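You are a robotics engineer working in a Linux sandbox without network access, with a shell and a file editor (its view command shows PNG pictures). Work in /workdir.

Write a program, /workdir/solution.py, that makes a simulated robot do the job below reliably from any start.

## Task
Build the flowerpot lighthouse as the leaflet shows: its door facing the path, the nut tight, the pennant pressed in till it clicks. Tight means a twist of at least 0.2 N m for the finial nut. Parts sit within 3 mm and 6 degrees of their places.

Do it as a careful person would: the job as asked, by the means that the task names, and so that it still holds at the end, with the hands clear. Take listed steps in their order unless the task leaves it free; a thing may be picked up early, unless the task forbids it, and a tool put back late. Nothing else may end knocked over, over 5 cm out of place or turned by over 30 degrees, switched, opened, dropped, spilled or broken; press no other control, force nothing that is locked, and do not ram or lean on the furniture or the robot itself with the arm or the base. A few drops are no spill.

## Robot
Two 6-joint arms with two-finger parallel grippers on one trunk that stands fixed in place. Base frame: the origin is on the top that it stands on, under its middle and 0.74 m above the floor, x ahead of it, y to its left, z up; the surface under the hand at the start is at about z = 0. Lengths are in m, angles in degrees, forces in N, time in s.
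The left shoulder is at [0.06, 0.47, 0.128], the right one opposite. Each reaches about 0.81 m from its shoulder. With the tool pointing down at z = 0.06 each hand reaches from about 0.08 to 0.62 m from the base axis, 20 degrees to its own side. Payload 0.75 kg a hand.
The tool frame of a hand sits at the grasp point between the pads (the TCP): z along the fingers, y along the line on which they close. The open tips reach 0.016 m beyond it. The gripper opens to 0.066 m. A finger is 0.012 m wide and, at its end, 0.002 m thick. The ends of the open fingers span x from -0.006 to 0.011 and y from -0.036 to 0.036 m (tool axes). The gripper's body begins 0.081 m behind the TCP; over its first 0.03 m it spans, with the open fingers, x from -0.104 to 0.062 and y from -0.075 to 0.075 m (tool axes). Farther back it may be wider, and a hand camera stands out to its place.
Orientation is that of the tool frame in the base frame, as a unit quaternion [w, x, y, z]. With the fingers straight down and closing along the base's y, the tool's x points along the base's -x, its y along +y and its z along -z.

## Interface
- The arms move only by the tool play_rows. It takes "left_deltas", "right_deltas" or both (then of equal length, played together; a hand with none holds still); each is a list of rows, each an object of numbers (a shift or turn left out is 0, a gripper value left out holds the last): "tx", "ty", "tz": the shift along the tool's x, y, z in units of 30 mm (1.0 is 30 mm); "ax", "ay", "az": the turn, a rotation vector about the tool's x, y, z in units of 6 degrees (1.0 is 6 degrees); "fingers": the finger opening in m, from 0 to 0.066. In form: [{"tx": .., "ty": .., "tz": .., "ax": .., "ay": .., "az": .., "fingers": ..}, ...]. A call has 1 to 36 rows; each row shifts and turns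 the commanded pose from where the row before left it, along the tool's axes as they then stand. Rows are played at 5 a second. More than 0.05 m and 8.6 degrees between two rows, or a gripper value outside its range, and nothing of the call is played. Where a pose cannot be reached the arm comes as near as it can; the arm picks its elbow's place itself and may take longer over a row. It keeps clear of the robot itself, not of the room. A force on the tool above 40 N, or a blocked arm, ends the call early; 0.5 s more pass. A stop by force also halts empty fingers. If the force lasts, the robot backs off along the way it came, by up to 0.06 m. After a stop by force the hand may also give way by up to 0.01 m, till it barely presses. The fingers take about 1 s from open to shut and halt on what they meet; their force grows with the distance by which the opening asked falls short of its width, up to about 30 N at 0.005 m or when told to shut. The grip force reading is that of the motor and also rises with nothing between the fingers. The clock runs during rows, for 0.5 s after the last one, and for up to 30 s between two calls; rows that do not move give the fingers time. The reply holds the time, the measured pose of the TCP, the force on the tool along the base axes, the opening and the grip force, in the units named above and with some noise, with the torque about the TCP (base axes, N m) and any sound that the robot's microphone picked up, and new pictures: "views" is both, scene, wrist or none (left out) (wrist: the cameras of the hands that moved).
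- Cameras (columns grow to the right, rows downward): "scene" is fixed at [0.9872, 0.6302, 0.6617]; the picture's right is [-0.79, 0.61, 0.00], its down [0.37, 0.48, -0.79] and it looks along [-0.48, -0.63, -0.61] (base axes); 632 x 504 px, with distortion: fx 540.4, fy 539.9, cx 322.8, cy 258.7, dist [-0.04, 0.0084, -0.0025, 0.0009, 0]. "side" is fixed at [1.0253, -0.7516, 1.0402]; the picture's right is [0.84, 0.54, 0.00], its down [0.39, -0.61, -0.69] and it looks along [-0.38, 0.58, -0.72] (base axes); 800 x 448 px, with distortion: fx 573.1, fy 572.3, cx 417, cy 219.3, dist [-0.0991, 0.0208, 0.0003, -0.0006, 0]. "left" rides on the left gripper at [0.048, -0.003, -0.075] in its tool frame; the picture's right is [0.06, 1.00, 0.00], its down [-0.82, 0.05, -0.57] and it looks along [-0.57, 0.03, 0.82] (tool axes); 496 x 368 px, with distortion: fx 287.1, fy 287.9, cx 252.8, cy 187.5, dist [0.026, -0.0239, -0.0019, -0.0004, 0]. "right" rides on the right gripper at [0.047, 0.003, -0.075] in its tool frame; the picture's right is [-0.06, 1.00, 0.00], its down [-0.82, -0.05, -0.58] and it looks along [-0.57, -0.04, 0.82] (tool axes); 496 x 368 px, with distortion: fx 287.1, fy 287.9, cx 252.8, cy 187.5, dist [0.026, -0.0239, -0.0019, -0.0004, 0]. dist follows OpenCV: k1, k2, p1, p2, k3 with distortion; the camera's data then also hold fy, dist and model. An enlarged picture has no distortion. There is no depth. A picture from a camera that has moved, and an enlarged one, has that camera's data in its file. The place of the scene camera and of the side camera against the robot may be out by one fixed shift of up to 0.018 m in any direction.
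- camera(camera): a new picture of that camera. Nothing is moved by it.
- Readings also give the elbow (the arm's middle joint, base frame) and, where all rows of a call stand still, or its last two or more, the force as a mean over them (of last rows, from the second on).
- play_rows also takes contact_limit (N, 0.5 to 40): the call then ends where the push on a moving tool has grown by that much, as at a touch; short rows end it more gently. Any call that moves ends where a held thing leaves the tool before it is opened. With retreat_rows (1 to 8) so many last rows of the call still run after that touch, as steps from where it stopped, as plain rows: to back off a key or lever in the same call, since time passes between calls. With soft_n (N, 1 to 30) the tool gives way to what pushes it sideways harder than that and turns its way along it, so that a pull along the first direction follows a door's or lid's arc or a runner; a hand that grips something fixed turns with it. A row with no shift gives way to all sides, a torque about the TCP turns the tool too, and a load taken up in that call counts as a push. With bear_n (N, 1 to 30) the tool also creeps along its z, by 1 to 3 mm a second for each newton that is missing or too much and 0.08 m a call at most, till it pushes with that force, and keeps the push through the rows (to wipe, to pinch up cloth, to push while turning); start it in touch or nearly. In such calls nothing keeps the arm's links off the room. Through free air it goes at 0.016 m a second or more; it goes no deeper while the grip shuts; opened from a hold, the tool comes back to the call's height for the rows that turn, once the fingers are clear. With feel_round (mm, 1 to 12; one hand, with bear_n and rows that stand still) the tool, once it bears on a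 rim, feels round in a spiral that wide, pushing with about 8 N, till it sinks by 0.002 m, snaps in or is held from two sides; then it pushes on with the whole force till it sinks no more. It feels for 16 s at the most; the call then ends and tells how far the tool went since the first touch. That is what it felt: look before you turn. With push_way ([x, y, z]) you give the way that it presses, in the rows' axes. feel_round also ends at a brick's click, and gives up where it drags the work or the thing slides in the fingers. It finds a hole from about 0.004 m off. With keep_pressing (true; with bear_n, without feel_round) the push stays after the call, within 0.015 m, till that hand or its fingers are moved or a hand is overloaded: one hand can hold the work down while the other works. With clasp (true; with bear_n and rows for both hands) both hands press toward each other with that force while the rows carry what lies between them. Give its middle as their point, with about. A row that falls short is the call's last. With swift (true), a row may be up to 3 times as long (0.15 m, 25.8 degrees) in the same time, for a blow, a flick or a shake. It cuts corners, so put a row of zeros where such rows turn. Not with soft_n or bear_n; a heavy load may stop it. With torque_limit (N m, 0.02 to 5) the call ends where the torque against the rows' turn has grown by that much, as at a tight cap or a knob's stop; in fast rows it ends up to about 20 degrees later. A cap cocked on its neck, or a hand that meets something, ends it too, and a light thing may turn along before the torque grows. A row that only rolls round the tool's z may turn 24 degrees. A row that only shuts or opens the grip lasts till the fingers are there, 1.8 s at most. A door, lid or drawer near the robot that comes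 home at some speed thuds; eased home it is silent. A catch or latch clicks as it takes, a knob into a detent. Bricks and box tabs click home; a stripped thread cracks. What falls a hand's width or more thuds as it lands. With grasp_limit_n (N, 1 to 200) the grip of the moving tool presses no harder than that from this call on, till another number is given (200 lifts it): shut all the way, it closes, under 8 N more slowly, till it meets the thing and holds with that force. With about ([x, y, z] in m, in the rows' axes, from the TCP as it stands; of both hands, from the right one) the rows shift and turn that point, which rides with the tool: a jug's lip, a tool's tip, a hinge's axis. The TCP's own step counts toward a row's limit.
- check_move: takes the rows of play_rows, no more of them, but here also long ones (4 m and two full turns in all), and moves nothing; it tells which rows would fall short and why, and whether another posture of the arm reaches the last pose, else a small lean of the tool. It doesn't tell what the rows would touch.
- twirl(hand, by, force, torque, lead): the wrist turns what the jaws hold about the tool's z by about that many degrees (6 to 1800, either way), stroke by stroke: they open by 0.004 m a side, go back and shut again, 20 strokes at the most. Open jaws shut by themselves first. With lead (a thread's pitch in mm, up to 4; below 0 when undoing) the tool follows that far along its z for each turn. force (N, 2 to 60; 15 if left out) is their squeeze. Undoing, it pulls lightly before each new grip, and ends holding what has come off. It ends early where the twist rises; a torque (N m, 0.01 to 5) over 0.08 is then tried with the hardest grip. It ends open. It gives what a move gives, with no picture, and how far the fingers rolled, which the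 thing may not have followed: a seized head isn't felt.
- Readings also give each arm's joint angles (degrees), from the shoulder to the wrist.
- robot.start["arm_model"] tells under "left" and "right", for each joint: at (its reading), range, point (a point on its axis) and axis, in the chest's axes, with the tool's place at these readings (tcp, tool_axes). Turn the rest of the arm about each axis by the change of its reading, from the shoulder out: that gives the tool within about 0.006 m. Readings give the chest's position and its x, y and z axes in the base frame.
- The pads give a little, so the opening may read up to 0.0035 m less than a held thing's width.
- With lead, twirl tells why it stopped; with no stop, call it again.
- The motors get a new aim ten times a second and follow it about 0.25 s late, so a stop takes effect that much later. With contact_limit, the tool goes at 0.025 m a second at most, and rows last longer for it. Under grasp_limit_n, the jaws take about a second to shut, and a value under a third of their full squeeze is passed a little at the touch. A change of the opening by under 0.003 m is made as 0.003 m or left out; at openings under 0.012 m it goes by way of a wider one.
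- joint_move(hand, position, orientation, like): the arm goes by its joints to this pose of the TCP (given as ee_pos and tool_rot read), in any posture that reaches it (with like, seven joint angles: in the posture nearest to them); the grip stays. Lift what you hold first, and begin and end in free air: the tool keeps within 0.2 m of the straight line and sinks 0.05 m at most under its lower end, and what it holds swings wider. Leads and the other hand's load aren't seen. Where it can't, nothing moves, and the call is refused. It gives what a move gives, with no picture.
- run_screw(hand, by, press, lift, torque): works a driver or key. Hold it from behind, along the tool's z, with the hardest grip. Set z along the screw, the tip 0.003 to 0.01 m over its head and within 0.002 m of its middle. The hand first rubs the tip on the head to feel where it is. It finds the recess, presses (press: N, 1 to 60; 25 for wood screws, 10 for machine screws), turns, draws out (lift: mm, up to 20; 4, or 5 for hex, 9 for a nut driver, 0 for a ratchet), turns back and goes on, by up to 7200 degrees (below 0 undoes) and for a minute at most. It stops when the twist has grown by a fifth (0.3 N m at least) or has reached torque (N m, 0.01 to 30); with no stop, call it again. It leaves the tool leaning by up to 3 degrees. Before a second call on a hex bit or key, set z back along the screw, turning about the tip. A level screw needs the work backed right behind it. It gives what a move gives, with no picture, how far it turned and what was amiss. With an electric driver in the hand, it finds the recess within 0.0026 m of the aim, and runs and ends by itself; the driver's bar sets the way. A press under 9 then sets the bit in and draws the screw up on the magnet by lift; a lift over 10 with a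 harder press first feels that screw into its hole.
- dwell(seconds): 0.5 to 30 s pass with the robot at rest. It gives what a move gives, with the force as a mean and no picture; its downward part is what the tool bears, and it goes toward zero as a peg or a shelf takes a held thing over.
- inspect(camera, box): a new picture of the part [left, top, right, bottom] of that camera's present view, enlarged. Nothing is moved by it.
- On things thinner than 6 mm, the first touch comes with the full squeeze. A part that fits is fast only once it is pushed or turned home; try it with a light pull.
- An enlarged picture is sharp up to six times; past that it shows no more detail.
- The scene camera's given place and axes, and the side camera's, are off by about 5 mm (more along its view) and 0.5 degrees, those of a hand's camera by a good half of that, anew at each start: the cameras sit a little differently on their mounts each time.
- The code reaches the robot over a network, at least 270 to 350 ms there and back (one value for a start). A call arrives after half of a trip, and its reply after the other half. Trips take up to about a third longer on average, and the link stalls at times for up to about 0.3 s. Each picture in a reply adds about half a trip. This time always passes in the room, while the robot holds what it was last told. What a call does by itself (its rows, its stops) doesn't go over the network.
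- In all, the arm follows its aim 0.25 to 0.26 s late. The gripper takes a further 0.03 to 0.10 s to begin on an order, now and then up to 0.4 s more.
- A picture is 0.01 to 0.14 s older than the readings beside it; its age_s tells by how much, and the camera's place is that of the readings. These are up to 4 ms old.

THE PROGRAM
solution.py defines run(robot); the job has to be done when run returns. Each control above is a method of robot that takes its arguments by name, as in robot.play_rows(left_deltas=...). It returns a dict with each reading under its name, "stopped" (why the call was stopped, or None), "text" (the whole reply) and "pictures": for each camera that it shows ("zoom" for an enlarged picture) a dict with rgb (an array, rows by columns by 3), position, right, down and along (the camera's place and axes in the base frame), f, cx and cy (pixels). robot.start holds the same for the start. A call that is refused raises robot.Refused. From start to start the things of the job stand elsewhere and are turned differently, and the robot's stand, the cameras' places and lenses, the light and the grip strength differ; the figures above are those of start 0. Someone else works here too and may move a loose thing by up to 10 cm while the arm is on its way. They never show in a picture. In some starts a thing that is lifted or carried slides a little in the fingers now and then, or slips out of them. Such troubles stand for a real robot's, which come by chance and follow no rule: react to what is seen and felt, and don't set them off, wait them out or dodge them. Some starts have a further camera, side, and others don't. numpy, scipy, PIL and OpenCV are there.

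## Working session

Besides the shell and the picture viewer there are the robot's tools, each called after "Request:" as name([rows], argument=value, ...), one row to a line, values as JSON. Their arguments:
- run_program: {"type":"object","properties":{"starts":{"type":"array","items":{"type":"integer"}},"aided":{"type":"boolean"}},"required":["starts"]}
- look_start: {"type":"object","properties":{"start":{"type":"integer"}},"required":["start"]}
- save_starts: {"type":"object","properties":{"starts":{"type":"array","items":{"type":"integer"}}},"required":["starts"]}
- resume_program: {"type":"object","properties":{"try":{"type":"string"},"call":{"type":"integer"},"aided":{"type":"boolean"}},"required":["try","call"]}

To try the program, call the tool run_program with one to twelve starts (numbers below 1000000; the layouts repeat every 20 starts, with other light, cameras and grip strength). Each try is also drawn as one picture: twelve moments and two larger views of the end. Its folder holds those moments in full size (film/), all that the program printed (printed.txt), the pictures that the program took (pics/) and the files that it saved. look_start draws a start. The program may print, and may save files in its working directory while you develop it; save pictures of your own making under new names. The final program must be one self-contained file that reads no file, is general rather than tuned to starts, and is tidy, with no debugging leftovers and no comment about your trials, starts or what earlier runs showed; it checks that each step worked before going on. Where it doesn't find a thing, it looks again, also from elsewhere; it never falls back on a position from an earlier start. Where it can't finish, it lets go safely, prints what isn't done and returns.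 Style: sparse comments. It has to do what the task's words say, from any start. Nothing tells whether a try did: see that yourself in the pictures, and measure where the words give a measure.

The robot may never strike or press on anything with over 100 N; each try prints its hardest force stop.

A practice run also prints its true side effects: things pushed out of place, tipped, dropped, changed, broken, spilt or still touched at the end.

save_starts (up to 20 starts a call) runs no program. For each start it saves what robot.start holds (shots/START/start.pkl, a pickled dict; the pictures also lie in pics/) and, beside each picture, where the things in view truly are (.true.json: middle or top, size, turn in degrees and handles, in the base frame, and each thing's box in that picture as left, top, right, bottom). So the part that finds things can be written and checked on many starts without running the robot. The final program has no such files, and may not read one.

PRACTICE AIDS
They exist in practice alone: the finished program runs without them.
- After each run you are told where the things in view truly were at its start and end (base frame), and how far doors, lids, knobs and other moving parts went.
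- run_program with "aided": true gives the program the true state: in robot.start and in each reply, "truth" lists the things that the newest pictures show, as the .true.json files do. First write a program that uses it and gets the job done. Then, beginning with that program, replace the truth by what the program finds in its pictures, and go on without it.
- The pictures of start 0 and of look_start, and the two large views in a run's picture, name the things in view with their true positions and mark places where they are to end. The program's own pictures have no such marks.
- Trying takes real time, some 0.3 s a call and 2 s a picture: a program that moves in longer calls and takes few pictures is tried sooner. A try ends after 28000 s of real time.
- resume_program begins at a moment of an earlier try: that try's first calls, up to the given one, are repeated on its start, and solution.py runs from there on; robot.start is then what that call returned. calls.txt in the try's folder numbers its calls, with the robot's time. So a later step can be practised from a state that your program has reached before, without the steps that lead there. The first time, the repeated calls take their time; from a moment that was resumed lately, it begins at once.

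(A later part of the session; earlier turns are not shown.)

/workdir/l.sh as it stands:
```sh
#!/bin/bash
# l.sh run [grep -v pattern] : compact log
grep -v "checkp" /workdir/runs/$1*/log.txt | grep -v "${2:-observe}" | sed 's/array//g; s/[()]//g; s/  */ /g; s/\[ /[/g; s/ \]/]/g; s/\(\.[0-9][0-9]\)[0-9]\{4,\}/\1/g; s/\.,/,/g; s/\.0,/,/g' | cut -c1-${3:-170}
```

Request:
run_program(starts=[0,1,2,3,4,5,6,7,8,9,10,11], aided=true)

```text
start 0: the program ran to its end; ended at 1293 s after 558 calls; force stops 0; side effects: none; picture: runs/032_start0/film.png
truly, at the start (base frame, m): lighthouse base middle [0.569, -0.017, 0.116], turned -70.0 degrees; large tower pot middle [0.428, -0.25, 0.04], turned 90.0 degrees; medium tower pot middle [0.531, -0.262, 0.036], turned 8.0 degrees; small tower pot middle [0.548, -0.362, 0.032], turned -71.0 degrees; wooden spacer middle [0.616, -0.378, 0.028], turned 159.0 degrees; wooden spacer middle [0.632, -0.295, 0.028], turned 141.0 degrees; gallery saucer middle [0.371, 0.213, 0.016], turned 2.0 degrees; lamp bead middle [0.32, 0.311, 0.011], turned -57.0 degrees; lantern tube middle [0.51, 0.137, 0.021], turned 67.0 degrees; lantern roof middle [0.441, 0.399, 0.015], turned 105.0 degrees; toy hut middle [0.624, 0.353, 0.029], turned 61.0 degrees; toy tree middle [0.559, 0.32, 0.04], turned 108.0 degrees; finial nut middle [0.655, 0.174, 0.017], turned -60.0 degrees; blue pennant middle [0.529, 0.393, 0.013], turned 47.0 degrees; leaflet middle [0.2, -0.083, 0.133], turned 98.0 degrees; ware board middle [0.503, -0.305, 0.005], turned 90.0 degrees
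truly, at the end (base frame, m): lighthouse base middle [0.431, -0.032, 0.116], turned 12.0 degrees; large tower pot middle [0.428, -0.25, 0.04], turned 90.0 degrees; medium tower pot middle [0.531, -0.262, 0.036], turned 8.0 degrees; small tower pot middle [0.548, -0.362, 0.032], turned -71.0 degrees; wooden spacer middle [0.616, -0.378, 0.028], turned 159.0 degrees; wooden spacer middle [0.632, -0.295, 0.028], turned 141.0 degrees; gallery saucer middle [0.371, 0.213, 0.016], turned 2.0 degrees; lamp bead middle [0.32, 0.311, 0.011], turned -57.0 degrees; lantern tube middle [0.51, 0.137, 0.021], turned 67.0 degrees; lantern roof middle [0.441, 0.399, 0.015], turned 105.0 degrees; toy hut middle [0.624, 0.353, 0.029], turned 61.0 degrees; toy tree middle [0.373, -0.158, 0.012], turned -84.0 degrees; finial nut middle [0.655, 0.174, 0.017], turned -60.0 degrees; blue pennant middle [0.529, 0.393, 0.013], turned 47.0 degrees; tea towel middle [0.317, 0.554, 0.018], its own corners [[0.324, 0.54, 0.001], [0.37, 0.646, 0.005], [0.362, 0.639, 0.014], [0.209, 0.478, 0.001]], 30% lying open; ware board middle [0.503, -0.305, 0.005], turned 90.0 degrees
the base is not where it should be
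the tree does not go in
the left arm stopped: stopped in row 10 (left hand): the held thing left the tool; the commanded pose is now the measured one
no hand can take the tree
no hand can take the tree
no hand can take the tree
no hand can take the tree
Not done: tree, hut, large, spacer, medium, spacer, small, saucer, bead, tube, roof, nut, pennant
cpu 475.065052954

start 1: the program ran to its end; ended at 1854 s after 1061 calls; force stops 0; side effects: none; picture: runs/032_start1/film.png
truly, at the start (base frame, m): lighthouse base middle [0.525, -0.007, 0.116], turned -57.0 degrees; large tower pot middle [0.435, -0.274, 0.04], turned 127.0 degrees; medium tower pot middle [0.458, -0.401, 0.036], turned -43.0 degrees; small tower pot middle [0.627, -0.3, 0.032], turned -77.0 degrees; wooden spacer middle [0.56, -0.397, 0.028], turned 104.0 degrees; wooden spacer middle [0.553, -0.243, 0.028], turned 75.0 degrees; gallery saucer middle [0.404, 0.279, 0.016], turned -108.0 degrees; lamp bead middle [0.344, 0.389, 0.011], turned 81.0 degrees; lantern tube middle [0.528, 0.194, 0.025], turned -41.0 degrees; lantern roof middle [0.485, 0.266, 0.019], turned -65.0 degrees; toy hut middle [0.614, 0.199, 0.029], turned -87.0 degrees; toy tree middle [0.543, 0.384, 0.04], turned 112.0 degrees; finial nut middle [0.463, 0.379, 0.022], turned 162.0 degrees; blue pennant middle [0.621, 0.33, 0.013], turned 160.0 degrees; leaflet middle [0.187, -0.047, 0.133], turned 94.0 degrees; ware board middle [0.5, 0.27, 0.012], turned 90.0 degrees
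truly, at the end (base frame, m): lighthouse base middle [0.441, 0.008, 0.116], turned -134.0 degrees; large tower pot middle [0.435, -0.274, 0.04], turned 127.0 degrees; medium tower pot middle [0.458, -0.401, 0.036], turned -43.0 degrees; small tower pot middle [0.627, -0.3, 0.032], turned -77.0 degrees; wooden spacer middle [0.56, -0.397, 0.028], turned 104.0 degrees; wooden spacer middle [0.553, -0.243, 0.028], turned 75.0 degrees; gallery saucer middle [0.404, 0.279, 0.016], turned -108.0 degrees; lamp bead middle [0.344, 0.389, 0.011], turned 81.0 degrees; lantern tube middle [0.528, 0.194, 0.025], turned -41.0 degrees; lantern roof middle [0.485, 0.266, 0.019], turned -65.0 degrees; toy hut middle [0.614, 0.199, 0.029], turned -87.0 degrees; toy tree middle [0.477, 0.071, 0.043], turned 58.0 degrees; finial nut middle [0.463, 0.379, 0.022], turned 162.0 degrees; blue pennant middle [0.621, 0.33, 0.013], turned 160.0 degrees; tea towel middle [0.317, 0.554, 0.018], its own corners [[0.324, 0.54, 0.001], [0.37, 0.646, 0.005], [0.362, 0.639, 0.014], [0.209, 0.478, 0.001]], 30% lying open; ware board middle [0.501, -0.297, 0.005], turned 91.0 degrees
the base is not where it should be
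the tree does not reach its seat
the tree does not reach its seat
the tree does not reach its seat
the tree does not reach its seat
the tree does not reach its seat
the tree does not reach its seat
Not done: tree, hut, large, spacer, medium, spacer, small, saucer, bead, tube, roof, nut, pennant
cpu 446.004128964

start 2: the program ran to its end; ended at 2250 s after 1222 calls; force stops 0; side effects: none; picture: runs/032_start2/film.png
truly, at the start (base frame, m): lighthouse base middle [0.547, 0.014, 0.116], turned 5.0 degrees; large tower pot middle [0.496, -0.204, 0.04], turned 82.0 degrees; medium tower pot middle [0.477, -0.336, 0.036], turned 105.0 degrees; small tower pot middle [0.58, -0.367, 0.032], turned 25.0 degrees; wooden spacer middle [0.725, -0.323, 0.009], turned -95.0 degrees; wooden spacer middle [0.574, -0.284, 0.028], turned 175.0 degrees; gallery saucer middle [0.402, 0.394, 0.014], turned 115.0 degrees; lamp bead middle [0.431, 0.285, 0.02], turned -76.0 degrees; lantern tube middle [0.494, 0.132, 0.021], turned -70.0 degrees; lantern roof middle [0.503, 0.297, 0.019], turned 96.0 degrees; toy hut middle [0.662, 0.16, 0.029], turned 125.0 degrees; toy tree middle [0.582, 0.392, 0.04], turned -158.0 degrees; finial nut middle [0.555, 0.166, 0.022], turned 148.0 degrees; blue pennant middle [0.605, 0.241, 0.013], turned -4.0 degrees; leaflet middle [0.258, 0.001, 0.133], turned 91.0 degrees; ware board middle [0.563, -0.269, 0.005], turned 82.0 degrees
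truly, at the end (base frame, m): lighthouse base middle [0.474, 0.013, 0.116], turned 8.0 degrees; large tower pot middle [0.496, -0.204, 0.04], turned 82.0 degrees; medium tower pot middle [0.477, -0.336, 0.036], turned 105.0 degrees; small tower pot middle [0.58, -0.367, 0.032], turned 25.0 degrees; wooden spacer middle [0.725, -0.323, 0.009], turned -95.0 degrees; wooden spacer middle [0.574, -0.284, 0.028], turned 175.0 degrees; gallery saucer middle [0.402, 0.394, 0.014], turned 115.0 degrees; lamp bead middle [0.431, 0.285, 0.02], turned -76.0 degrees; lantern tube middle [0.494, 0.132, 0.021], turned -70.0 degrees; lantern roof middle [0.503, 0.297, 0.019], turned 96.0 degrees; toy hut middle [0.662, 0.16, 0.029], turned 125.0 degrees; toy tree middle [0.407, -0.014, 0.043], turned 12.0 degrees; finial nut middle [0.555, 0.166, 0.022], turned 148.0 degrees; blue pennant middle [0.605, 0.241, 0.013], turned -4.0 degrees; tea towel middle [0.367, 0.554, 0.018], its own corners [[0.374, 0.54, 0.001], [0.42, 0.646, 0.005], [0.412, 0.639, 0.014], [0.259, 0.478, 0.001]], 30% lying open; ware board middle [0.544, 0.272, 0.012], turned 93.0 degrees
the tree does not reach its seat
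the tree does not reach its seat
the tree does not reach its seat
the tree sits badly in the fingers
the tree does not reach its seat
the tree does not reach its seat
the tree does not reach its seat
Not done: tree, hut, large, spacer, medium, spacer, small, saucer, bead, tube, roof, nut, pennant
cpu 664.002819809

start 3: the program ran to its end; ended at 2859 s after 1640 calls; force stops 0; side effects: none; picture: runs/032_start3/film.png
truly, at the start (base frame, m): lighthouse base middle [0.543, -0.099, 0.116], turned -62.0 degrees; large tower pot middle [0.425, -0.315, 0.04], turned 90.0 degrees; medium tower pot middle [0.538, -0.282, 0.036], turned -1.0 degrees; small tower pot middle [0.543, -0.497, 0.031], turned 104.0 degrees; wooden spacer middle [0.618, -0.513, 0.009], turned 2.0 degrees; wooden spacer middle [0.6, -0.31, 0.028], turned -152.0 degrees; gallery saucer middle [0.341, 0.191, 0.012], turned -76.0 degrees; lamp bead middle [0.401, 0.096, 0.02], turned 67.0 degrees; lantern tube middle [0.606, 0.301, 0.022], turned -2.0 degrees; lantern roof middle [0.425, 0.179, 0.019], turned -55.0 degrees; toy hut middle [0.675, 0.109, 0.016], turned -173.0 degrees; toy tree middle [0.46, 0.072, 0.04], turned 166.0 degrees; finial nut middle [0.629, 0.205, 0.022], turned -160.0 degrees; blue pennant middle [0.537, 0.307, 0.005], turned 43.0 degrees; leaflet middle [0.186, -0.093, 0.133], turned 96.0 degrees; leaflet middle [0.121, 0.83, 0.133], turned 90.0 degrees
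truly, at the end (base frame, m): lighthouse base middle [0.415, -0.022, 0.116], turned -5.0 degrees; large tower pot middle [0.425, -0.315, 0.04], turned 90.0 degrees; medium tower pot middle [0.538, -0.282, 0.036], turned -1.0 degrees; small tower pot middle [0.543, -0.497, 0.031], turned 104.0 degrees; wooden spacer middle [0.618, -0.513, 0.009], turned 2.0 degrees; wooden spacer middle [0.6, -0.31, 0.028], turned -152.0 degrees; gallery saucer middle [0.341, 0.191, 0.012], turned -76.0 degrees; lamp bead middle [0.401, 0.096, 0.02], turned 67.0 degrees; lantern tube middle [0.606, 0.301, 0.022], turned -2.0 degrees; lantern roof middle [0.425, 0.179, 0.019], turned -55.0 degrees; toy hut middle [0.675, 0.109, 0.016], turned -173.0 degrees; toy tree middle [0.343, -0.035, 0.043], turned 149.0 degrees; finial nut middle [0.629, 0.205, 0.022], turned -160.0 degrees; blue pennant middle [0.537, 0.307, 0.005], turned 43.0 degrees; tea towel middle [0.317, 0.454, 0.018], its own corners [[0.324, 0.44, 0.001], [0.37, 0.546, 0.005], [0.362, 0.539, 0.014], [0.209, 0.378, 0.001]], 30% lying open; ware board middle [0.5, -0.37, 0.005], turned 90.0 degrees
the tree does not reach its seat
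the tree does not go in
the tree does not go in
the tree does not go in
the tree does not go in
the tree does not reach its seat
the tree does not go in
Not done: tree, hut, large, spacer, medium, spacer, small, saucer, bead, tube, roof, nut, pennant
cpu 783.811391618

start 4: the program ran to its end; ended at 2877 s after 1692 calls; force stops 0; side effects: none; picture: runs/032_start4/film.png
truly, at the start (base frame, m): lighthouse base middle [0.553, -0.099, 0.116], turned 168.0 degrees; large tower pot middle [0.423, -0.32, 0.04], turned 87.0 degrees; medium tower pot middle [0.533, -0.288, 0.036], turned -165.0 degrees; small tower pot middle [0.633, -0.472, 0.032], turned 118.0 degrees; wooden spacer middle [0.609, -0.322, 0.028], turned -162.0 degrees; wooden spacer middle [0.517, -0.446, 0.028], turned -162.0 degrees; gallery saucer middle [0.362, 0.178, 0.016], turned 158.0 degrees; lamp bead middle [0.345, 0.282, 0.011], turned 87.0 degrees; lantern tube middle [0.604, 0.034, 0.021], turned -116.0 degrees; lantern roof middle [0.54, 0.164, 0.019], turned -160.0 degrees; toy hut middle [0.603, 0.303, 0.025], turned -134.0 degrees; toy tree middle [0.608, 0.128, 0.04], turned -25.0 degrees; finial nut middle [0.472, 0.288, 0.022], turned -12.0 degrees; blue pennant middle [0.474, 0.203, 0.013], turned 85.0 degrees; leaflet middle [0.188, -0.051, 0.133], turned 88.0 degrees; ware board middle [0.496, 0.176, 0.012], turned 85.0 degrees
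truly, at the end (base frame, m): lighthouse base middle [0.43, -0.028, 0.116], turned 175.0 degrees; large tower pot middle [0.423, -0.32, 0.04], turned 87.0 degrees; medium tower pot middle [0.533, -0.288, 0.036], turned -165.0 degrees; small tower pot middle [0.633, -0.472, 0.032], turned 118.0 degrees; wooden spacer middle [0.609, -0.322, 0.028], turned -162.0 degrees; wooden spacer middle [0.517, -0.446, 0.028], turned -162.0 degrees; gallery saucer middle [0.362, 0.178, 0.016], turned 158.0 degrees; lamp bead middle [0.345, 0.282, 0.011], turned 87.0 degrees; lantern tube middle [0.604, 0.034, 0.021], turned -116.0 degrees; lantern roof middle [0.54, 0.164, 0.019], turned -160.0 degrees; toy hut middle [0.603, 0.303, 0.025], turned -134.0 degrees; toy tree middle [0.501, -0.016, 0.043], turned -62.0 degrees; finial nut middle [0.472, 0.288, 0.022], turned -12.0 degrees; blue pennant middle [0.474, 0.203, 0.013], turned 85.0 degrees; tea towel middle [0.317, 0.454, 0.018], its own corners [[0.324, 0.44, 0.001], [0.37, 0.546, 0.005], [0.362, 0.539, 0.014], [0.209, 0.378, 0.001]], 30% lying open; ware board middle [0.498, -0.389, 0.005], turned 92.0 degrees
the tree does not reach its seat
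the tree does not reach its seat
the tree does not reach its seat
the tree does not go in
the tree does not go in
the tree does not reach its seat
the tree does not reach its seat
Not done: tree, hut, large, spacer, medium, spacer, small, saucer, bead, tube, roof, nut, pennant
cpu 748.124344319

start 5: the program did not end by itself; ended at 14 s after 23 calls; force stops 0; side effects: none; picture: runs/032_start5/film.png
truly, at the start (base frame, m): lighthouse base middle [0.51, 0.0, 0.116], turned 90.0 degrees; large tower pot middle [0.459, -0.175, 0.04], turned 113.0 degrees; medium tower pot middle [0.473, -0.376, 0.036], turned -50.0 degrees; small tower pot middle [0.644, -0.289, 0.031], turned -107.0 degrees; wooden spacer middle [0.619, -0.391, 0.028], turned 176.0 degrees; wooden spacer middle [0.558, -0.38, 0.028], turned 9.0 degrees; gallery saucer middle [0.372, 0.292, 0.016], turned -106.0 degrees; lamp bead middle [0.365, 0.379, 0.02], turned 104.0 degrees; lantern tube middle [0.541, 0.206, 0.025], turned 30.0 degrees; lantern roof middle [0.653, 0.27, 0.014], turned 55.0 degrees; toy hut middle [0.607, 0.36, 0.029], turned 37.0 degrees; toy tree middle [0.518, 0.326, 0.04], turned -48.0 degrees; finial nut middle [0.435, 0.419, 0.012], turned 173.0 degrees; blue pennant middle [0.453, 0.142, 0.01], turned 6.0 degrees; ware board middle [0.5, 0.27, 0.012], turned 90.0 degrees; leaflet middle [0.215, -0.042, 0.133], turned 85.0 degrees
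truly, at the end (base frame, m): lighthouse base middle [0.51, 0.0, 0.116], turned 90.0 degrees; large tower pot middle [0.459, -0.175, 0.04], turned 113.0 degrees; medium tower pot middle [0.473, -0.376, 0.036], turned -50.0 degrees; small tower pot middle [0.644, -0.289, 0.031], turned -107.0 degrees; wooden spacer middle [0.619, -0.391, 0.028], turned 176.0 degrees; wooden spacer middle [0.558, -0.38, 0.028], turned 9.0 degrees; gallery saucer middle [0.372, 0.292, 0.016], turned -106.0 degrees; lamp bead middle [0.365, 0.379, 0.02], turned 104.0 degrees; lantern tube middle [0.541, 0.206, 0.025], turned 30.0 degrees; lantern roof middle [0.653, 0.27, 0.014], turned 55.0 degrees; toy hut middle [0.607, 0.36, 0.029], turned 37.0 degrees; toy tree middle [0.518, 0.326, 0.04], turned -48.0 degrees; finial nut middle [0.435, 0.419, 0.012], turned 173.0 degrees; blue pennant middle [0.453, 0.142, 0.01], turned 6.0 degrees; ware board middle [0.5, 0.27, 0.012], turned 90.0 degrees; leaflet middle [0.215, -0.042, 0.133], turned 85.0 degrees

start 6: the program ran to its end; ended at 2177 s after 1247 calls; force stops 0; side effects: none; picture: runs/032_start6/film.png
truly, at the start (base frame, m): lighthouse base middle [0.552, -0.008, 0.116], turned 18.0 degrees; large tower pot middle [0.423, -0.211, 0.04], turned 87.0 degrees; medium tower pot middle [0.454, -0.348, 0.036], turned 74.0 degrees; small tower pot middle [0.638, -0.373, 0.03], turned -116.0 degrees; wooden spacer middle [0.578, -0.22, 0.028], turned 61.0 degrees; wooden spacer middle [0.515, -0.185, 0.028], turned -9.0 degrees; gallery saucer middle [0.345, 0.364, 0.012], turned -100.0 degrees; lamp bead middle [0.33, 0.268, 0.011], turned 31.0 degrees; lantern tube middle [0.645, 0.31, 0.025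], turned 153.0 degrees; lantern roof middle [0.486, 0.173, 0.015], turned -109.0 degrees; toy hut middle [0.638, 0.227, 0.029], turned 173.0 degrees; toy tree middle [0.431, 0.319, 0.04], turned 164.0 degrees; finial nut middle [0.58, 0.21, 0.022], turned 110.0 degrees; blue pennant middle [0.604, 0.409, 0.013], turned 83.0 degrees; leaflet middle [0.216, -0.002, 0.133], turned 86.0 degrees; ware board middle [0.509, 0.304, 0.012], turned 94.0 degrees
truly, at the end (base frame, m): lighthouse base middle [0.433, 0.017, 0.116], turned 87.0 degrees; large tower pot middle [0.423, -0.211, 0.04], turned 87.0 degrees; medium tower pot middle [0.454, -0.348, 0.036], turned 74.0 degrees; small tower pot middle [0.638, -0.373, 0.03], turned -116.0 degrees; wooden spacer middle [0.578, -0.22, 0.028], turned 61.0 degrees; wooden spacer middle [0.515, -0.185, 0.028], turned -9.0 degrees; gallery saucer middle [0.345, 0.364, 0.012], turned -100.0 degrees; lamp bead middle [0.33, 0.268, 0.011], turned 31.0 degrees; lantern tube middle [0.645, 0.31, 0.025], turned 153.0 degrees; lantern roof middle [0.486, 0.173, 0.015], turned -109.0 degrees; toy hut middle [0.638, 0.227, 0.029], turned 173.0 degrees; toy tree middle [0.447, -0.054, 0.043], turned 78.0 degrees; finial nut middle [0.58, 0.21, 0.022], turned 110.0 degrees; blue pennant middle [0.604, 0.409, 0.013], turned 83.0 degrees; tea towel middle [0.317, 0.554, 0.018], its own corners [[0.324, 0.54, 0.001], [0.37, 0.646, 0.005], [0.362, 0.639, 0.014], [0.209, 0.478, 0.001]], 30% lying open; ware board middle [0.509, 0.304, 0.012], turned 94.0 degrees
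the tree is not where it should be
the tree does not go in
the tree does not reach its seat
the tree does not reach its seat
the tree does not reach its seat
the tree does not reach its seat
the tree does not reach its seat
Not done: tree, hut, large, spacer, medium, spacer, small, saucer, bead, tube, roof, nut, pennant
cpu 547.513505187

start 7: the program ran to its end; ended at 2263 s after 1272 calls; force stops 0; side effects: none; picture: runs/032_start7/film.png
truly, at the start (base frame, m): lighthouse base middle [0.477, -0.095, 0.116], turned 91.0 degrees; large tower pot middle [0.463, -0.284, 0.04], turned -180.0 degrees; medium tower pot middle [0.477, -0.437, 0.036], turned 163.0 degrees; small tower pot middle [0.582, -0.271, 0.032], turned 144.0 degrees; wooden spacer middle [0.569, -0.483, 0.028], turned 43.0 degrees; wooden spacer middle [0.55, -0.427, 0.028], turned -82.0 degrees; gallery saucer middle [0.392, 0.118, 0.016], turned -173.0 degrees; lamp bead middle [0.369, 0.275, 0.02], turned -163.0 degrees; lantern tube middle [0.643, 0.157, 0.022], turned 22.0 degrees; lantern roof middle [0.625, 0.039, 0.01], turned 102.0 degrees; toy hut middle [0.652, 0.231, 0.02], turned -170.0 degrees; toy tree middle [0.433, 0.186, 0.021], turned -130.0 degrees; finial nut middle [0.43, 0.329, 0.011], turned 6.0 degrees; blue pennant middle [0.584, 0.244, 0.013], turned -13.0 degrees; leaflet middle [0.212, -0.126, 0.133], turned 94.0 degrees; ware board middle [0.492, 0.18, 0.012], turned 93.0 degrees
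truly, at the end (base frame, m): lighthouse base middle [0.42, -0.02, 0.116], turned -175.0 degrees; large tower pot middle [0.463, -0.284, 0.04], turned -180.0 degrees; medium tower pot middle [0.477, -0.437, 0.036], turned 163.0 degrees; small tower pot middle [0.582, -0.271, 0.032], turned 144.0 degrees; wooden spacer middle [0.569, -0.483, 0.028], turned 43.0 degrees; wooden spacer middle [0.55, -0.427, 0.028], turned -82.0 degrees; gallery saucer middle [0.392, 0.118, 0.016], turned -173.0 degrees; lamp bead middle [0.369, 0.275, 0.02], turned -163.0 degrees; lantern tube middle [0.643, 0.157, 0.022], turned 21.0 degrees; lantern roof middle [0.625, 0.039, 0.01], turned 102.0 degrees; toy hut middle [0.652, 0.231, 0.02], turned -170.0 degrees; toy tree middle [0.488, 0.005, 0.043], turned 83.0 degrees; finial nut middle [0.43, 0.329, 0.011], turned 6.0 degrees; blue pennant middle [0.584, 0.245, 0.013], turned -12.0 degrees; tea towel middle [0.317, 0.454, 0.018], its own corners [[0.324, 0.44, 0.001], [0.37, 0.546, 0.005], [0.362, 0.539, 0.014], [0.209, 0.378, 0.001]], 30% lying open; ware board middle [0.507, -0.374, 0.005], turned 89.0 degrees
the tree does not reach its seat
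the tree does not reach its seat
the tree does not reach its seat
the tree does not reach its seat
the tree does not reach its seat
the tree does not reach its seat
the tree does not reach its seat
Not done: tree, hut, large, spacer, medium, spacer, small, saucer, bead, tube, roof, nut, pennant
cpu 548.3754936849999

start 8: the program ran to its end; ended at 2162 s after 1223 calls; force stops 0; side effects: none; picture: runs/032_start8/film.png
truly, at the start (base frame, m): lighthouse base middle [0.487, -0.095, 0.116], turned 86.0 degrees; large tower pot middle [0.438, -0.27, 0.04], turned 168.0 degrees; medium tower pot middle [0.464, -0.505, 0.033], turned -166.0 degrees; small tower pot middle [0.584, -0.321, 0.032], turned -126.0 degrees; wooden spacer middle [0.613, -0.395, 0.028], turned -120.0 degrees; wooden spacer middle [0.668, -0.266, 0.009], turned 104.0 degrees; gallery saucer middle [0.361, 0.257, 0.015], turned -75.0 degrees; lamp bead middle [0.385, 0.165, 0.02], turned -143.0 degrees; lantern tube middle [0.566, 0.054, 0.025], turned 124.0 degrees; lantern roof middle [0.616, 0.273, 0.019], turned -75.0 degrees; toy hut middle [0.441, 0.12, 0.029], turned -160.0 degrees; toy tree middle [0.639, 0.038, 0.031], turned -54.0 degrees; finial nut middle [0.615, 0.119, 0.022], turned 143.0 degrees; blue pennant middle [0.452, 0.225, 0.013], turned -110.0 degrees; leaflet middle [0.219, -0.006, 0.133], turned 90.0 degrees; ware board middle [0.503, 0.174, 0.012], turned 88.0 degrees
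truly, at the end (base frame, m): lighthouse base middle [0.426, -0.033, 0.116], turned -171.0 degrees; large tower pot middle [0.438, -0.27, 0.04], turned 168.0 degrees; medium tower pot middle [0.464, -0.505, 0.033], turned -166.0 degrees; small tower pot middle [0.584, -0.321, 0.032], turned -126.0 degrees; wooden spacer middle [0.613, -0.395, 0.028], turned -120.0 degrees; wooden spacer middle [0.668, -0.266, 0.009], turned 104.0 degrees; gallery saucer middle [0.361, 0.258, 0.015], turned -75.0 degrees; lamp bead middle [0.385, 0.165, 0.02], turned -143.0 degrees; lantern tube middle [0.566, 0.054, 0.025], turned 124.0 degrees; lantern roof middle [0.616, 0.273, 0.019], turned -75.0 degrees; toy hut middle [0.441, 0.12, 0.029], turned -160.0 degrees; toy tree middle [0.492, -0.004, 0.043], turned -72.0 degrees; finial nut middle [0.615, 0.119, 0.022], turned 143.0 degrees; blue pennant middle [0.453, 0.224, 0.013], turned -109.0 degrees; tea towel middle [0.317, 0.454, 0.018], its own corners [[0.324, 0.44, 0.001], [0.37, 0.546, 0.005], [0.362, 0.539, 0.014], [0.209, 0.378, 0.001]], 30% lying open; ware board middle [0.51, -0.364, 0.005], turned 94.0 degrees
the tree does not reach its seat
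the tree does not reach its seat
the tree does not reach its seat
the tree does not reach its seat
the tree does not reach its seat
the tree does not reach its seat
the tree does not reach its seat
Not done: tree, hut, large, spacer, medium, spacer, small, saucer, bead, tube, roof, nut, pennant
cpu 539.9551175419999

start 9: the program ran to its end; ended at 2461 s after 1296 calls; force stops 0; side effects: none; picture: runs/032_start9/film.png
truly, at the start (base frame, m): lighthouse base middle [0.528, -0.109, 0.116], turned 96.0 degrees; large tower pot middle [0.437, -0.315, 0.04], turned 86.0 degrees; medium tower pot middle [0.475, -0.474, 0.036], turned -49.0 degrees; small tower pot middle [0.621, -0.441, 0.032], turned -137.0 degrees; wooden spacer middle [0.477, -0.39, 0.028], turned -28.0 degrees; wooden spacer middle [0.647, -0.279, 0.028], turned 91.0 degrees; gallery saucer middle [0.385, 0.103, 0.016], turned 88.0 degrees; lamp bead middle [0.379, 0.269, 0.02], turned -156.0 degrees; lantern tube middle [0.657, 0.069, 0.021], turned -132.0 degrees; lantern roof middle [0.559, 0.105, 0.019], turned -4.0 degrees; toy hut middle [0.599, 0.228, 0.029], turned -86.0 degrees; toy tree middle [0.514, 0.296, 0.031], turned 159.0 degrees; finial nut middle [0.444, 0.287, 0.022], turned -60.0 degrees; blue pennant middle [0.483, 0.065, 0.013], turned 104.0 degrees; leaflet middle [0.181, -0.089, 0.133], turned 88.0 degrees; ware board middle [0.5, 0.17, 0.012], turned 90.0 degrees
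truly, at the end (base frame, m): lighthouse base middle [0.393, -0.033, 0.116], turned 179.0 degrees; large tower pot middle [0.437, -0.315, 0.04], turned 86.0 degrees; medium tower pot middle [0.475, -0.474, 0.036], turned -49.0 degrees; small tower pot middle [0.621, -0.441, 0.032], turned -137.0 degrees; wooden spacer middle [0.477, -0.39, 0.028], turned -28.0 degrees; wooden spacer middle [0.647, -0.279, 0.028], turned 91.0 degrees; gallery saucer middle [0.385, 0.103, 0.016], turned 88.0 degrees; lamp bead middle [0.379, 0.269, 0.02], turned -156.0 degrees; lantern tube middle [0.657, 0.069, 0.021], turned -132.0 degrees; lantern roof middle [0.559, 0.105, 0.019], turned -4.0 degrees; toy hut middle [0.599, 0.228, 0.029], turned -86.0 degrees; toy tree middle [0.473, -0.068, 0.036], turned -19.0 degrees; finial nut middle [0.444, 0.287, 0.022], turned -60.0 degrees; blue pennant middle [0.484, 0.067, 0.013], turned 98.0 degrees; tea towel middle [0.317, 0.454, 0.018], its own corners [[0.324, 0.44, 0.001], [0.37, 0.546, 0.005], [0.362, 0.539, 0.014], [0.209, 0.378, 0.001]], 30% lying open; ware board middle [0.508, -0.375, 0.005], turned 86.0 degrees
the tree does not go in
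the tree does not go in
the tree does not go in
the tree does not go in
the tree does not go in
the tree does not go in
the tree does not go in
Not done: tree, hut, large, spacer, medium, spacer, small, saucer, bead, tube, roof, nut, pennant
cpu 447.118649822

start 10: the program ran to its end; ended at 2126 s after 1216 calls; force stops 0; side effects: none; picture: runs/032_start10/film.png
truly, at the start (base frame, m): lighthouse base middle [0.497, -0.003, 0.116], turned 88.0 degrees; large tower pot middle [0.63, -0.346, 0.04], turned 2.0 degrees; medium tower pot middle [0.431, -0.295, 0.036], turned -99.0 degrees; small tower pot middle [0.516, -0.163, 0.032], turned -3.0 degrees; wooden spacer middle [0.511, -0.358, 0.028], turned -32.0 degrees; wooden spacer middle [0.652, -0.148, 0.019], turned -61.0 degrees; gallery saucer middle [0.388, 0.263, 0.016], turned 11.0 degrees; lamp bead middle [0.332, 0.342, 0.011], turned 62.0 degrees; lantern tube middle [0.563, 0.137, 0.022], turned -132.0 degrees; lantern roof middle [0.444, 0.162, 0.019], turned -67.0 degrees; toy hut middle [0.612, 0.216, 0.029], turned -75.0 degrees; toy tree middle [0.644, 0.281, 0.04], turned -142.0 degrees; finial nut middle [0.434, 0.403, 0.017], turned 172.0 degrees; blue pennant middle [0.556, 0.323, 0.013], turned -145.0 degrees; leaflet middle [0.213, -0.036, 0.133], turned 84.0 degrees; ware board middle [0.513, 0.268, 0.012], turned 89.0 degrees
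truly, at the end (base frame, m): lighthouse base middle [0.429, 0.02, 0.116], turned 161.0 degrees; large tower pot middle [0.63, -0.346, 0.04], turned 2.0 degrees; medium tower pot middle [0.431, -0.295, 0.036], turned -99.0 degrees; small tower pot middle [0.516, -0.163, 0.032], turned -3.0 degrees; wooden spacer middle [0.511, -0.358, 0.028], turned -32.0 degrees; wooden spacer middle [0.652, -0.148, 0.019], turned -61.0 degrees; gallery saucer middle [0.388, 0.263, 0.016], turned 11.0 degrees; lamp bead middle [0.332, 0.342, 0.011], turned 62.0 degrees; lantern tube middle [0.563, 0.137, 0.022], turned -132.0 degrees; lantern roof middle [0.444, 0.162, 0.019], turned -67.0 degrees; toy hut middle [0.612, 0.216, 0.029], turned -75.0 degrees; toy tree middle [0.501, 0.015, 0.043], turned 158.0 degrees; finial nut middle [0.435, 0.402, 0.017], turned 169.0 degrees; blue pennant middle [0.556, 0.323, 0.013], turned -145.0 degrees; tea towel middle [0.317, 0.554, 0.018], its own corners [[0.324, 0.54, 0.001], [0.37, 0.646, 0.005], [0.362, 0.639, 0.014], [0.209, 0.478, 0.001]], 30% lying open; ware board middle [0.501, -0.28, 0.005], turned 93.0 degrees
the tree does not reach its seat
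the tree does not reach its seat
the tree does not reach its seat
the tree does not reach its seat
the tree does not reach its seat
the tree does not reach its seat
the tree does not reach its seat
Not done: tree, hut, large, spacer, medium, spacer, small, saucer, bead, tube, roof, nut, pennant
cpu 596.374400794

start 11: the program did not end by itself; ended at 11 s after 17 calls; force stops 0; side effects: none; picture: runs/032_start11/film.png
truly, at the start (base frame, m): lighthouse base middle [0.472, -0.104, 0.116], turned 90.0 degrees; large tower pot middle [0.43, -0.315, 0.04], turned -44.0 degrees; medium tower pot middle [0.489, -0.473, 0.036], turned -87.0 degrees; small tower pot middle [0.617, -0.327, 0.032], turned -43.0 degrees; wooden spacer middle [0.534, -0.376, 0.028], turned -120.0 degrees; wooden spacer middle [0.602, -0.479, 0.028], turned -154.0 degrees; gallery saucer middle [0.376, 0.151, 0.016], turned 5.0 degrees; lamp bead middle [0.385, 0.244, 0.02], turned 131.0 degrees; lantern tube middle [0.425, 0.036, 0.021], turned -168.0 degrees; lantern roof middle [0.582, 0.285, 0.019], turned 96.0 degrees; toy hut middle [0.549, 0.029, 0.024], turned -76.0 degrees; toy tree middle [0.538, 0.213, 0.04], turned 98.0 degrees; finial nut middle [0.432, 0.303, 0.017], turned 70.0 degrees; blue pennant middle [0.48, 0.049, 0.01], turned -51.0 degrees; leaflet middle [0.196, -0.087, 0.133], turned 83.0 degrees; ware board middle [0.5, 0.17, 0.012], turned 90.0 degrees
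truly, at the end (base frame, m): lighthouse base middle [0.472, -0.104, 0.116], turned 90.0 degrees; large tower pot middle [0.43, -0.315, 0.04], turned -44.0 degrees; medium tower pot middle [0.489, -0.473, 0.036], turned -87.0 degrees; small tower pot middle [0.617, -0.327, 0.032], turned -43.0 degrees; wooden spacer middle [0.534, -0.376, 0.028], turned -120.0 degrees; wooden spacer middle [0.602, -0.479, 0.028], turned -154.0 degrees; gallery saucer middle [0.376, 0.151, 0.016], turned 5.0 degrees; lamp bead middle [0.385, 0.244, 0.02], turned 131.0 degrees; lantern tube middle [0.425, 0.036, 0.021], turned -168.0 degrees; lantern roof middle [0.582, 0.285, 0.019], turned 96.0 degrees; toy hut middle [0.549, 0.029, 0.024], turned -76.0 degrees; toy tree middle [0.538, 0.213, 0.04], turned 98.0 degrees; finial nut middle [0.432, 0.303, 0.017], turned 70.0 degrees; blue pennant middle [0.48, 0.049, 0.01], turned -51.0 degrees; leaflet middle [0.196, -0.087, 0.133], turned 83.0 degrees; ware board middle [0.5, 0.17, 0.012], turned 90.0 degrees
```

```bash
cd /workdir; ./l.sh 032_start7 zzzz 200 | sed -n 1,90p; ls runs/032_start5; cat runs/032_start5/printed.txt | tail; tail -5 runs/032_start5/log.txt; tail -5 runs/032_start11/log.txt; cat runs/032_start11/printed.txt | tail
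```

```text
[18 0s] search base [0.61, 0.6, 0.6, 0.53, 0.26, 0.25, 0.24, 0.24]
[18 0s] search base [0.56, 0.56, 0.56, 0.44, 0.25, 0.24, 0.24, 0.22]
[18 0s] search base [0.67, 0.67, 0.67, 0.67, 0.27, 0.24, 0.23, 0.23]
[18 0s] search board [0.61, 0.6, 0.59, 0.59, 0.53, 0.51, 0.5, 0.48]
[18 0s] search board [0.65, 0.64, 0.62, 0.59, 0.49, 0.49, 0.47, 0.46]
[18 0s] search leaflet [0.6, 0.48, 0.48, 0.41, 0.4, 0.35, 0.3, 0.27]
[18 0s] search rack [0.7, 0.7, 0.7, 0.69, 0.59, 0.42, 0.42, 0.41]
[18 0s] search large [0.78, 0.78, 0.54, 0.45, 0.35, 0.34, 0.33, 0.33]
[18 0s] search medium [0.82, 0.81, 0.81, 0.81, 0.3, 0.23, 0.19, 0.12]
[18 0s] search small [0.8, 0.8, 0.79, 0.79, 0.38, 0.35, 0.34, 0.34]
[18 0s] search saucer [0.8, 0.79, 0.77, 0.75, 0.54, 0.49, 0.47, 0.42]
[18 0s] search roof [0.89, 0.89, 0.88, 0.68, 0.44, 0.33, 0.32, 0.24]
[18 0s] search hut [0.83, 0.83, 0.82, 0.82, 0.49, 0.49, 0.46, 0.43]
[18 0s] search tree [0.73, 0.73, 0.55, 0.55, 0.55, 0.5, 0.48, 0.48]
[18 0s] search bead [0.75, 0.75, 0.74, 0.74, 0.42, 0.41, 0.38, 0.32]
[18 0s] search nut [0.8, 0.8, 0.79, 0.59, 0.52, 0.51, 0.5, 0.49]
[18 0s] search pennant [0.76, 0.76, 0.76, 0.59, 0.51, 0.48, 0.48, 0.47]
[18 0s] search spacer [0.8, 0.79, 0.79, 0.74, 0.74, 0.73, 0.73, 0.72]
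[18 0s] search spacer [0.74, 0.74, 0.74, 0.62, 0.5, 0.49, 0.48, 0.48]
[18 0s] search tube [0.74, 0.74, 0.67, 0.66, 0.63, 0.45, 0.45, 0.41]
[18 0s] surveyed ['base', 0.81, 0, 'board', 0.81, 0, 'board', 0.79, 0, 'leaflet', 0.57, 0, 'rack', 0.71, 0, 'large', 0.79, 0, 'medium', 0.82, 0, 'small', 0.8, 0, 'saucer', 0.8, 0, 'roof', 0.87, 0, 'hu
[22 60s] learn left 0.63 moved [-1.4 6.1 0. -4. 3.8 -1.4]
[24 63s] fingers left 0.61 moved [0.1 3. 2.3 0.1 -0.4 -0.3]
[26 65s] fingers left 0.48 moved [0. 3.2 2.4 0.2 -0.4 -0.3]
[28 69s] learn left 0.58 moved [0.5 -0.4 0. -0. 0.2 0.]
[30 73s] fingers left 0.58 moved [0.1 3.2 2.4 0.2 -0.5 -0.3]
[32 75s] fingers left 0.46 moved [0.1 3.2 2.4 0.2 -0.4 -0.3]
[34 80s] learn left 0.62 moved [0.5 0.6 1.1 0.2 -0.2 0.1]
[36 85s] learn left 0.64 moved [-0.1 -0.2 0. -0.5 0.2 0.]
[39 93s] learn right 0.68 moved [3. -1.6 -4.6 -1.7 0.1 -0.5]
[41 96s] fingers right 0.64 moved [1.3 -2.5 0.4 0.1 -0.7 0.2]
[43 98s] fingers right 0.46 moved [1.3 -2.4 0.8 0.1 -0.8 0.2]
[45 103s] learn right 0.66 moved [-2. 1.3 3.2 -0.3 -0.2 -0.3]
[47 105s] fingers right 0.66 moved [1.4 -2.4 0.8 0.1 -0.8 0.2]
[49 107s] fingers right 0.48 moved [1.4 -2.4 0.8 0. -0.8 0.2]
[51 112s] learn right 0.65 moved [-0.9 0.3 0.5 0.3 0.2 0.2]
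[53 117s] learn right 0.7 moved [1.4 -0.4 0.1 -0.1 -0.1 0.]
[54 122s] surveyed ['base', 0.82, 0, 'board', 0.86, 0, 'board', 0.83, 0, 'leaflet', 0.55, 0, 'rack', 0.74, 0, 'large', 0.78, 0, 'medium', 0.79, 0, 'small', 0.77, 0, 'saucer', 0.75, 0, 'roof', 0.88, 0,
[58 122s] PLAN base right 0.4 lean 30 0 190.0 260 260 [431.9 -31.2 0.]
[62 147s] observe1 right {'base': 0.83} moved [0.2 0.7 0.4 0.3 0.1 0.1]
[64 154s] at grasp [-0.5 0.8 -0.8 0. -0. 0.1] [0.9 0.1 0.8]
[65 156s] shut 7.6 7.8 [-1. 0.6 1.8] 33.1
[68 163s] lifted [2.6 -0.3 2.4 -0. -0.9 0.1] [1.5 2.9 -4.7]
[79 190s] observe1 right {'base': 0.74} moved [0.3 0.1 0.2 -0.3 -0.4 -0.]
[79 190s] base [-11.3 12.3 0.1 0. 0. 1.3]
[79 190s] PLAN base right 0.2 lean 30 0 190.0 220 220 [420.7 -79. 0.]
[83 206s] observe1 right {'base': 0.83} moved [-0.2 0.5 -0. 0.1 0. 0.1]
[85 214s] at grasp [-0.4 0.8 -1.1 0.2 -0.1 -0.] [0.4 -0.6 1.]
[86 215s] shut 7.5 7.8 [-1. -1.5 -0.1] 33.2
[88 221s] lifted [0.8 -0.1 -1.3 0. -0.2 -0.] [-1.4 -1.9 -8.3]
[97 236s] observe1 right {'base': 0.72} moved [0.3 0. 0.1 -0. -0.1 -0.]
[97 236s] base [0.7 -0.4 0.1 0. 0. -0.2]
[97 236s] PLAN base right 0.2 lean 30 0 190.0 220 220 [421.3 -19.3 0.]
[101 249s] observe1 right {'base': 0.82} moved [-0.1 0.3 0.2 0. -0. 0.]
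[104 257s] at grasp [0.2 0.7 0.3 -0.3 -0.4 0.3] [0.4 0.6 -0.2]
[105 259s] shut 7.5 7.8 [0.5 1.4 0.7] 33.3
[107 264s] lifted [1.6 1.6 -1. 0.3 -0.3 0.1] [1.1 0.5 -6.9]
[116 281s] observe1 right {'base': 0.72} moved [0.5 -0.3 -0.7 -0.3 -0.1 0.1]
[116 281s] base [3.7 -1.7 0.1 0. 0. 0.3]
[116 281s] via [0.6 0.1 0.] 107 0.24 left 0.90
[116 281s] PLAN tree left 0.2 lean 90 0 25.0 177 180 [554.7 120. 28.7]
[121 297s] observe1 left {'tree': 0.64} moved [-0.4 -0.3 -1.9 0. -0.2 0.2]
[123 304s] at grasp [0.5 -0.4 0.4 -0.2 0.1 -0.1] [0. -0.9 0.2]
[124 306s] shut 24.79 26.0 [1. -1.9 3.6] 13.4
[129 315s] observe1 left {'tree': 0.61} moved [0.8 -0.7 0.9 -0.1 -0.5 -0.]
[137 329s] observe1 left {'tree': 0.64, 'base': 0.85} moved [-0.1 0.3 -0. -0.1 0.4 -0.]
[137 329s] left at [-66.2 -116.9 15.] 105.35
[137 329s] PLAN tree left 0.9 lean 66 0 25.0 178 70 [494.1 0.1 13.]
[141 338s] observe1 left {'tree': 0.64} moved [-0.4 0.1 -0.1 -0.1 -0.3 -0.2]
[144 347s] at grasp [-0.4 1. 0.8 -0. 0.3 0.5] [-1.1 1.3 0.8]
[145 350s] shut 24.79 26.0 [-0.6 0.3 0.] 13.0
[150 360s] observe1 left {'tree': 0.63, 'base': 0.77} moved [-0.2 -1.4 0.2 0.2 0. -0.1]
[150 360s] seen [-1.4 1.6 26.3] 0.11 [-4.7 2.2 -0.5]
[161 378s] observe1 left {'tree': 0.61, 'base': 0.7} moved [-0.2 0. -0.2 -0. -0. 0.1]
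[161 378s] seen [-1.7 -0.7 6.6] 0.53 [-4.7 2.8 0.9]
[171 395s] observe1 left {'tree': 0.62, 'base': 0.74} moved [-0. 0.3 -0.4 0.1 0.1 0.1]
[171 395s] seen [-0.8 0.2 3.4] 0.30 [2.5 -1.3 -0.9]
[175 401s] observe1 left {'tree': 0.63, 'base': 0.76} moved [0.3 0. 0.2 -0.1 -0.1 0.]
[175 401s] seen [-0.9 1. -2.8] 0.71 [0.7 0.7 3.5]
[182 411s] observe1 left {'tree': 0.62, 'base': 0.73} moved [0. -0.1 0.4 -0. -0. -0.1]
[182 411s] seen [-0.1 0.1 5.1] 0.55 [-3. 1.8 -0.5]
[186 417s] observe1 left {'tree': 0.64, 'base': 0.76} moved [-0.2 0.1 -0.2 0. 0. 0.]
[186 417s] seen [-0.9 0.9 -2.9] 0.70 [-0.8 0.1 2.4]
[191 424s] observe1 left {'tree': 0.61, 'base': 0.77} moved [0.2 -0. 0.1 -0. -0.1 -0.1]
[191 424s] seen [-0.2 0.5 3.8] 0.56 [0.2 0. -1.]
[195 429s] observe1 left {'tree': 0.64, 'base': 0.75} moved [0.1 0. -0.1 0.1 0.1 0.1]
[195 429s] seen [-1.5 0.6 -2.6] 0.74 [-3.4 2.5 1.8]
[202 439s] observe1 left {'tree': 0.62, 'base': 0.75} moved [-0. -0.2 0.2 -0.1 0. -0.]
[202 439s] seen [0.2 -0.1 4.1] 0.26 [-1.1 0.7 -1.7]
[206 445s] observe1 left {'tree': 0.63, 'base': 0.76} moved [-0.1 0. -0.2 0.1 -0. 0.]
calls.txt
film
film.png
log.txt
pics
printed.txt
solution.py
[23 0s]    search base [0.78, 0.78, 0.77, 0.77, 0.27, 0.25, 0.25, 0.23]
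[17 0s]    search base [0.62, 0.62, 0.62, 0.37, 0.28, 0.25, 0.22, 0.2]
```

```bash
cd /workdir && ./l.sh 032_start7 observe 200 | sed -n 62,120p; for s in 1 2 3 4 6 8 9 10; do echo == $s; ./l.sh 032_start$s observe 200 | grep "left at\|seat" | head -4; done
```

```text
[150 360s] seen [-1.4 1.6 26.3] 0.11 [-4.7 2.2 -0.5]
[161 378s] seen [-1.7 -0.7 6.6] 0.53 [-4.7 2.8 0.9]
[171 395s] seen [-0.8 0.2 3.4] 0.30 [2.5 -1.3 -0.9]
[175 401s] seen [-0.9 1. -2.8] 0.71 [0.7 0.7 3.5]
[182 411s] seen [-0.1 0.1 5.1] 0.55 [-3. 1.8 -0.5]
[186 417s] seen [-0.9 0.9 -2.9] 0.70 [-0.8 0.1 2.4]
[191 424s] seen [-0.2 0.5 3.8] 0.56 [0.2 0. -1.]
[195 429s] seen [-1.5 0.6 -2.6] 0.74 [-3.4 2.5 1.8]
[202 439s] seen [0.2 -0.1 4.1] 0.26 [-1.1 0.7 -1.7]
[206 445s] seen [-1.5 1.4 -2.] 0.69 [0.5 -0.2 2.]
[217 462s] seen [-0.4 -1.2 4.] 0.47 [-0.5 0.4 -1.6]
[223 470s] seen [-0. 0. 5.] 0.43 [-0.4 -0.4 -0.4]
[227 475s] seen [-0.9 0.5 -5.5] 0.35 [2.2 -1.1 0.2]
[228 481s] seat [-0.8 0.5 5.2] [-4.1 3.6 2.3]
[234 486s] left at [-0.5 0.1 -2.5] 0.29
[234 486s] PLAN tree left 0.3 lean 30 0 25.0 220 110 [494.2 -0.1 13.2]
[243 512s] at grasp [0.1 0.6 -0.9 -0.1 -0.5 -0.2] [0.7 -0.1 -0.9]
[244 514s] shut 24.79 26.0 [-1.6 1.5 -0.8] 12.5
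[249 519s] seen [-1. 2.6 24.] 1.79 [-0.8 0.3 -0.8]
[260 536s] seen [1.1 0. 4.7] 0.39 [-0.5 1. -0.8]
[268 548s] seen [0.2 -0.4 6.] 0.59 [-3.4 3.1 -0.2]
[272 554s] seen [-1.4 1.6 -3.1] 3.67 [0.3 -1.7 1.7]
[273 560s] seat [-1.3 1.9 -2.4] [1.7 -4.1 -0.3]
[279 566s] left at [-0.3 0.2 -2.4] 0.28
[279 566s] PLAN tree left 0.3 lean 30 0 25.0 220 110 [493.1 1.4 13.2]
[287 586s] at grasp [0.6 0.4 0.8 -0.3 -0.2 0.3] [-1.9 2. 0.1]
[288 588s] shut 24.79 26.0 [-1.6 1.3 0.3] 13.1
[293 593s] seen [0.1 -0.3 18.] 0.28 [3.6 -4.2 0.]
[303 608s] seen [-0.4 -0.1 5.1] 0.40 [-0.5 0.1 0.1]
[307 614s] seen [-0.2 0.5 -9.4] 1.78 [0.9 -1.1 0.1]
[308 619s] seat [-0.1 -0.2 -1.9] [-1.5 1.6 -0.7]
[314 625s] left at [-0.4 0.3 -2.4] 0.17
[314 625s] TROUBLE the tree does not reach its seat ['persist', 'mount']
[321 636s] PLAN tree left 0.3 lean 30 0 25.0 220 110 [493. 1.4 13.1]
[329 659s] at grasp [0.1 0.4 0.7 0.4 -0.2 0.5] [-0.9 1.7 0.2]
[330 661s] shut 24.6 26.0 [1.1 -0.6 -0.1] 15.6
[335 666s] seen [-0.5 1.6 19.9] 0.94 [0.1 -0.7 0.2]
[344 680s] seen [0.2 0.1 4.8] 0.31 [-0.4 0.7 -0.7]
[348 686s] seen [-0.9 1. -9.1] 0.81 [-1.3 2.4 0.1]
[349 691s] seat [-1. 1. -1.1] [-1.4 1.5 0.]
[355 697s] left at [-0.2 0.2 -2.4] 0.12
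[355 697s] PLAN tree left 0.3 lean 30 0 25.0 220 110 [492.2 2.4 13.1]
[363 716s] at grasp [0.7 -0.1 1.4 -0.2 -0.5 0.] [-0.4 -0.6 0.5]
[364 718s] shut 24.79 26.0 [-0.7 0.4 0.] 13.2
[369 723s] seen [1.1 2.2 19.5] 0.71 [2.8 -1.8 -0.4]
[375 732s] seen [-0.4 -0.4 2.5] 0.79 [0.4 -0.8 -0.5]
[379 738s] seen [-0.5 0.9 -9.1] 0.45 [-2.5 1.6 0.]
[380 744s] seat [0. 0.2 -2.2] [0.3 0.6 -0.4]
[386 749s] left at [0.1 0.1 -2.4] 0.42
[386 749s] PLAN tree left 0.3 lean 30 0 25.0 220 110 [491.6 3.3 13.2]
[396 772s] at grasp [-0.2 -0. -0.5 -0.4 -0.8 0.1] [-1.4 2.4 -0.7]
[397 774s] shut 24.79 26.0 [-0.6 0.5 0.1] 13.0
[402 779s] seen [-1.3 0.7 19.3] 0.07 [3.2 -4.1 -0.5]
[413 796s] seen [-0.7 -0.3 3.1] 0.51 [-1. 0.6 -0.4]
[417 802s] seen [-0.3 0.9 -9.2] 1.37 [-1.8 2.5 0.3]
[418 807s] seat [-0.3 0.6 -1.3] [-2.2 0.9 0.3]
[424 812s] left at [-0.3 -0.1 -2.4] 0.39
[424 812s] PLAN tree left 0.3 lean 30 0 25.0 220 110 [491.7 3.3 13.2]
[432 831s] at grasp [-0.9 0.1 0.7 -0.1 -0.1 0.2] [0.2 -0.3 1.1]
== 1
/workdir/runs/032_start1/log.txt:[141 310s] seat [-0.8 0.7 -0.8] [-1.8 1.9 -1.]
/workdir/runs/032_start1/log.txt:[147 316s] left at [-0.5 0.4 -2.5] 0.22
/workdir/runs/032_start1/log.txt:[171 361s] seat [-0.5 0.8 -1.3] [-1.5 1.7 -0.6]
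/workdir/runs/032_start1/log.txt:[177 366s] left at [-0.5 0.4 -2.5] 0.26
== 2
[107 229s] seat [-0.3 0.3 -1.2] [-0.4 -1.2 1.1]
[113 234s] left at [-0.3 0.6 -2.6] 0.19
[188 369s] seat [-0.3 0.3 0.3] [-0.7 0.7 0.4]
[194 374s] left at [-0.5 0.6 -2.6] 0.25
== 3
[189 367s] seat [-1.2 0.2 -0.4] [-1. 2. -0.4]
[195 372s] left at [-0.7 0.4 -2.4] 0.13
[288 524s] seat [-0.2 -0.5 0.8] [-1.3 0.9 0.5]
[294 529s] left at [-0.7 0.4 -2.4] 0.09
== 4
[107 236s] seat [0.3 -0.4 -1.5] [-1.3 1. -0.8]
[113 242s] left at [-0.1 0.2 -2.4] 0.11
[138 298s] seat [-0.8 0.6 -1.6] [1. 0.8 0.4]
[144 303s] left at [-0.8 0.7 -2.4] 0.02
== 6
[104 238s] seat [-0.4 1.2 -2.2] [-2.3 2.7 -0.5]
[110 243s] left at [-0.3 0.6 -2.4] 0.09
[173 398s] seat [-0.2 -0. -2.5] [0.4 0.5 3.1]
[179 403s] left at [-0.3 -0. -2.4] 0.43
== 8
[111 256s] seat [-0.8 1.1 -1.3] [0.6 -0.3 0.1]
[117 261s] left at [-0.5 0.7 -2.4] 0.07
[155 333s] seat [-0.6 0.3 -0.3] [-1.3 0.7 -0.7]
[161 338s] left at [-0.4 0.1 -2.4] 0.18
== 9
[125 260s] seat [-1.2 0.5 4.8] [-1.7 1.8 -0.3]
[131 265s] left at [-0.5 0.4 -2.4] 0.06
[304 603s] seat [-0.1 -0.6 -1.5] [-1.5 0.2 0.5]
[310 608s] left at [-0.5 0.3 -2.5] 0.08
== 10
[109 249s] seat [-0.6 1.2 -0.8] [0.4 0.3 0.5]
[115 254s] left at [0. 0.5 -2.4] 0.11
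[140 302s] seat [-0.6 0. -1.7] [-1.5 1.3 0.9]
[146 307s] left at [-0.6 0.2 -2.4] 0.15
```

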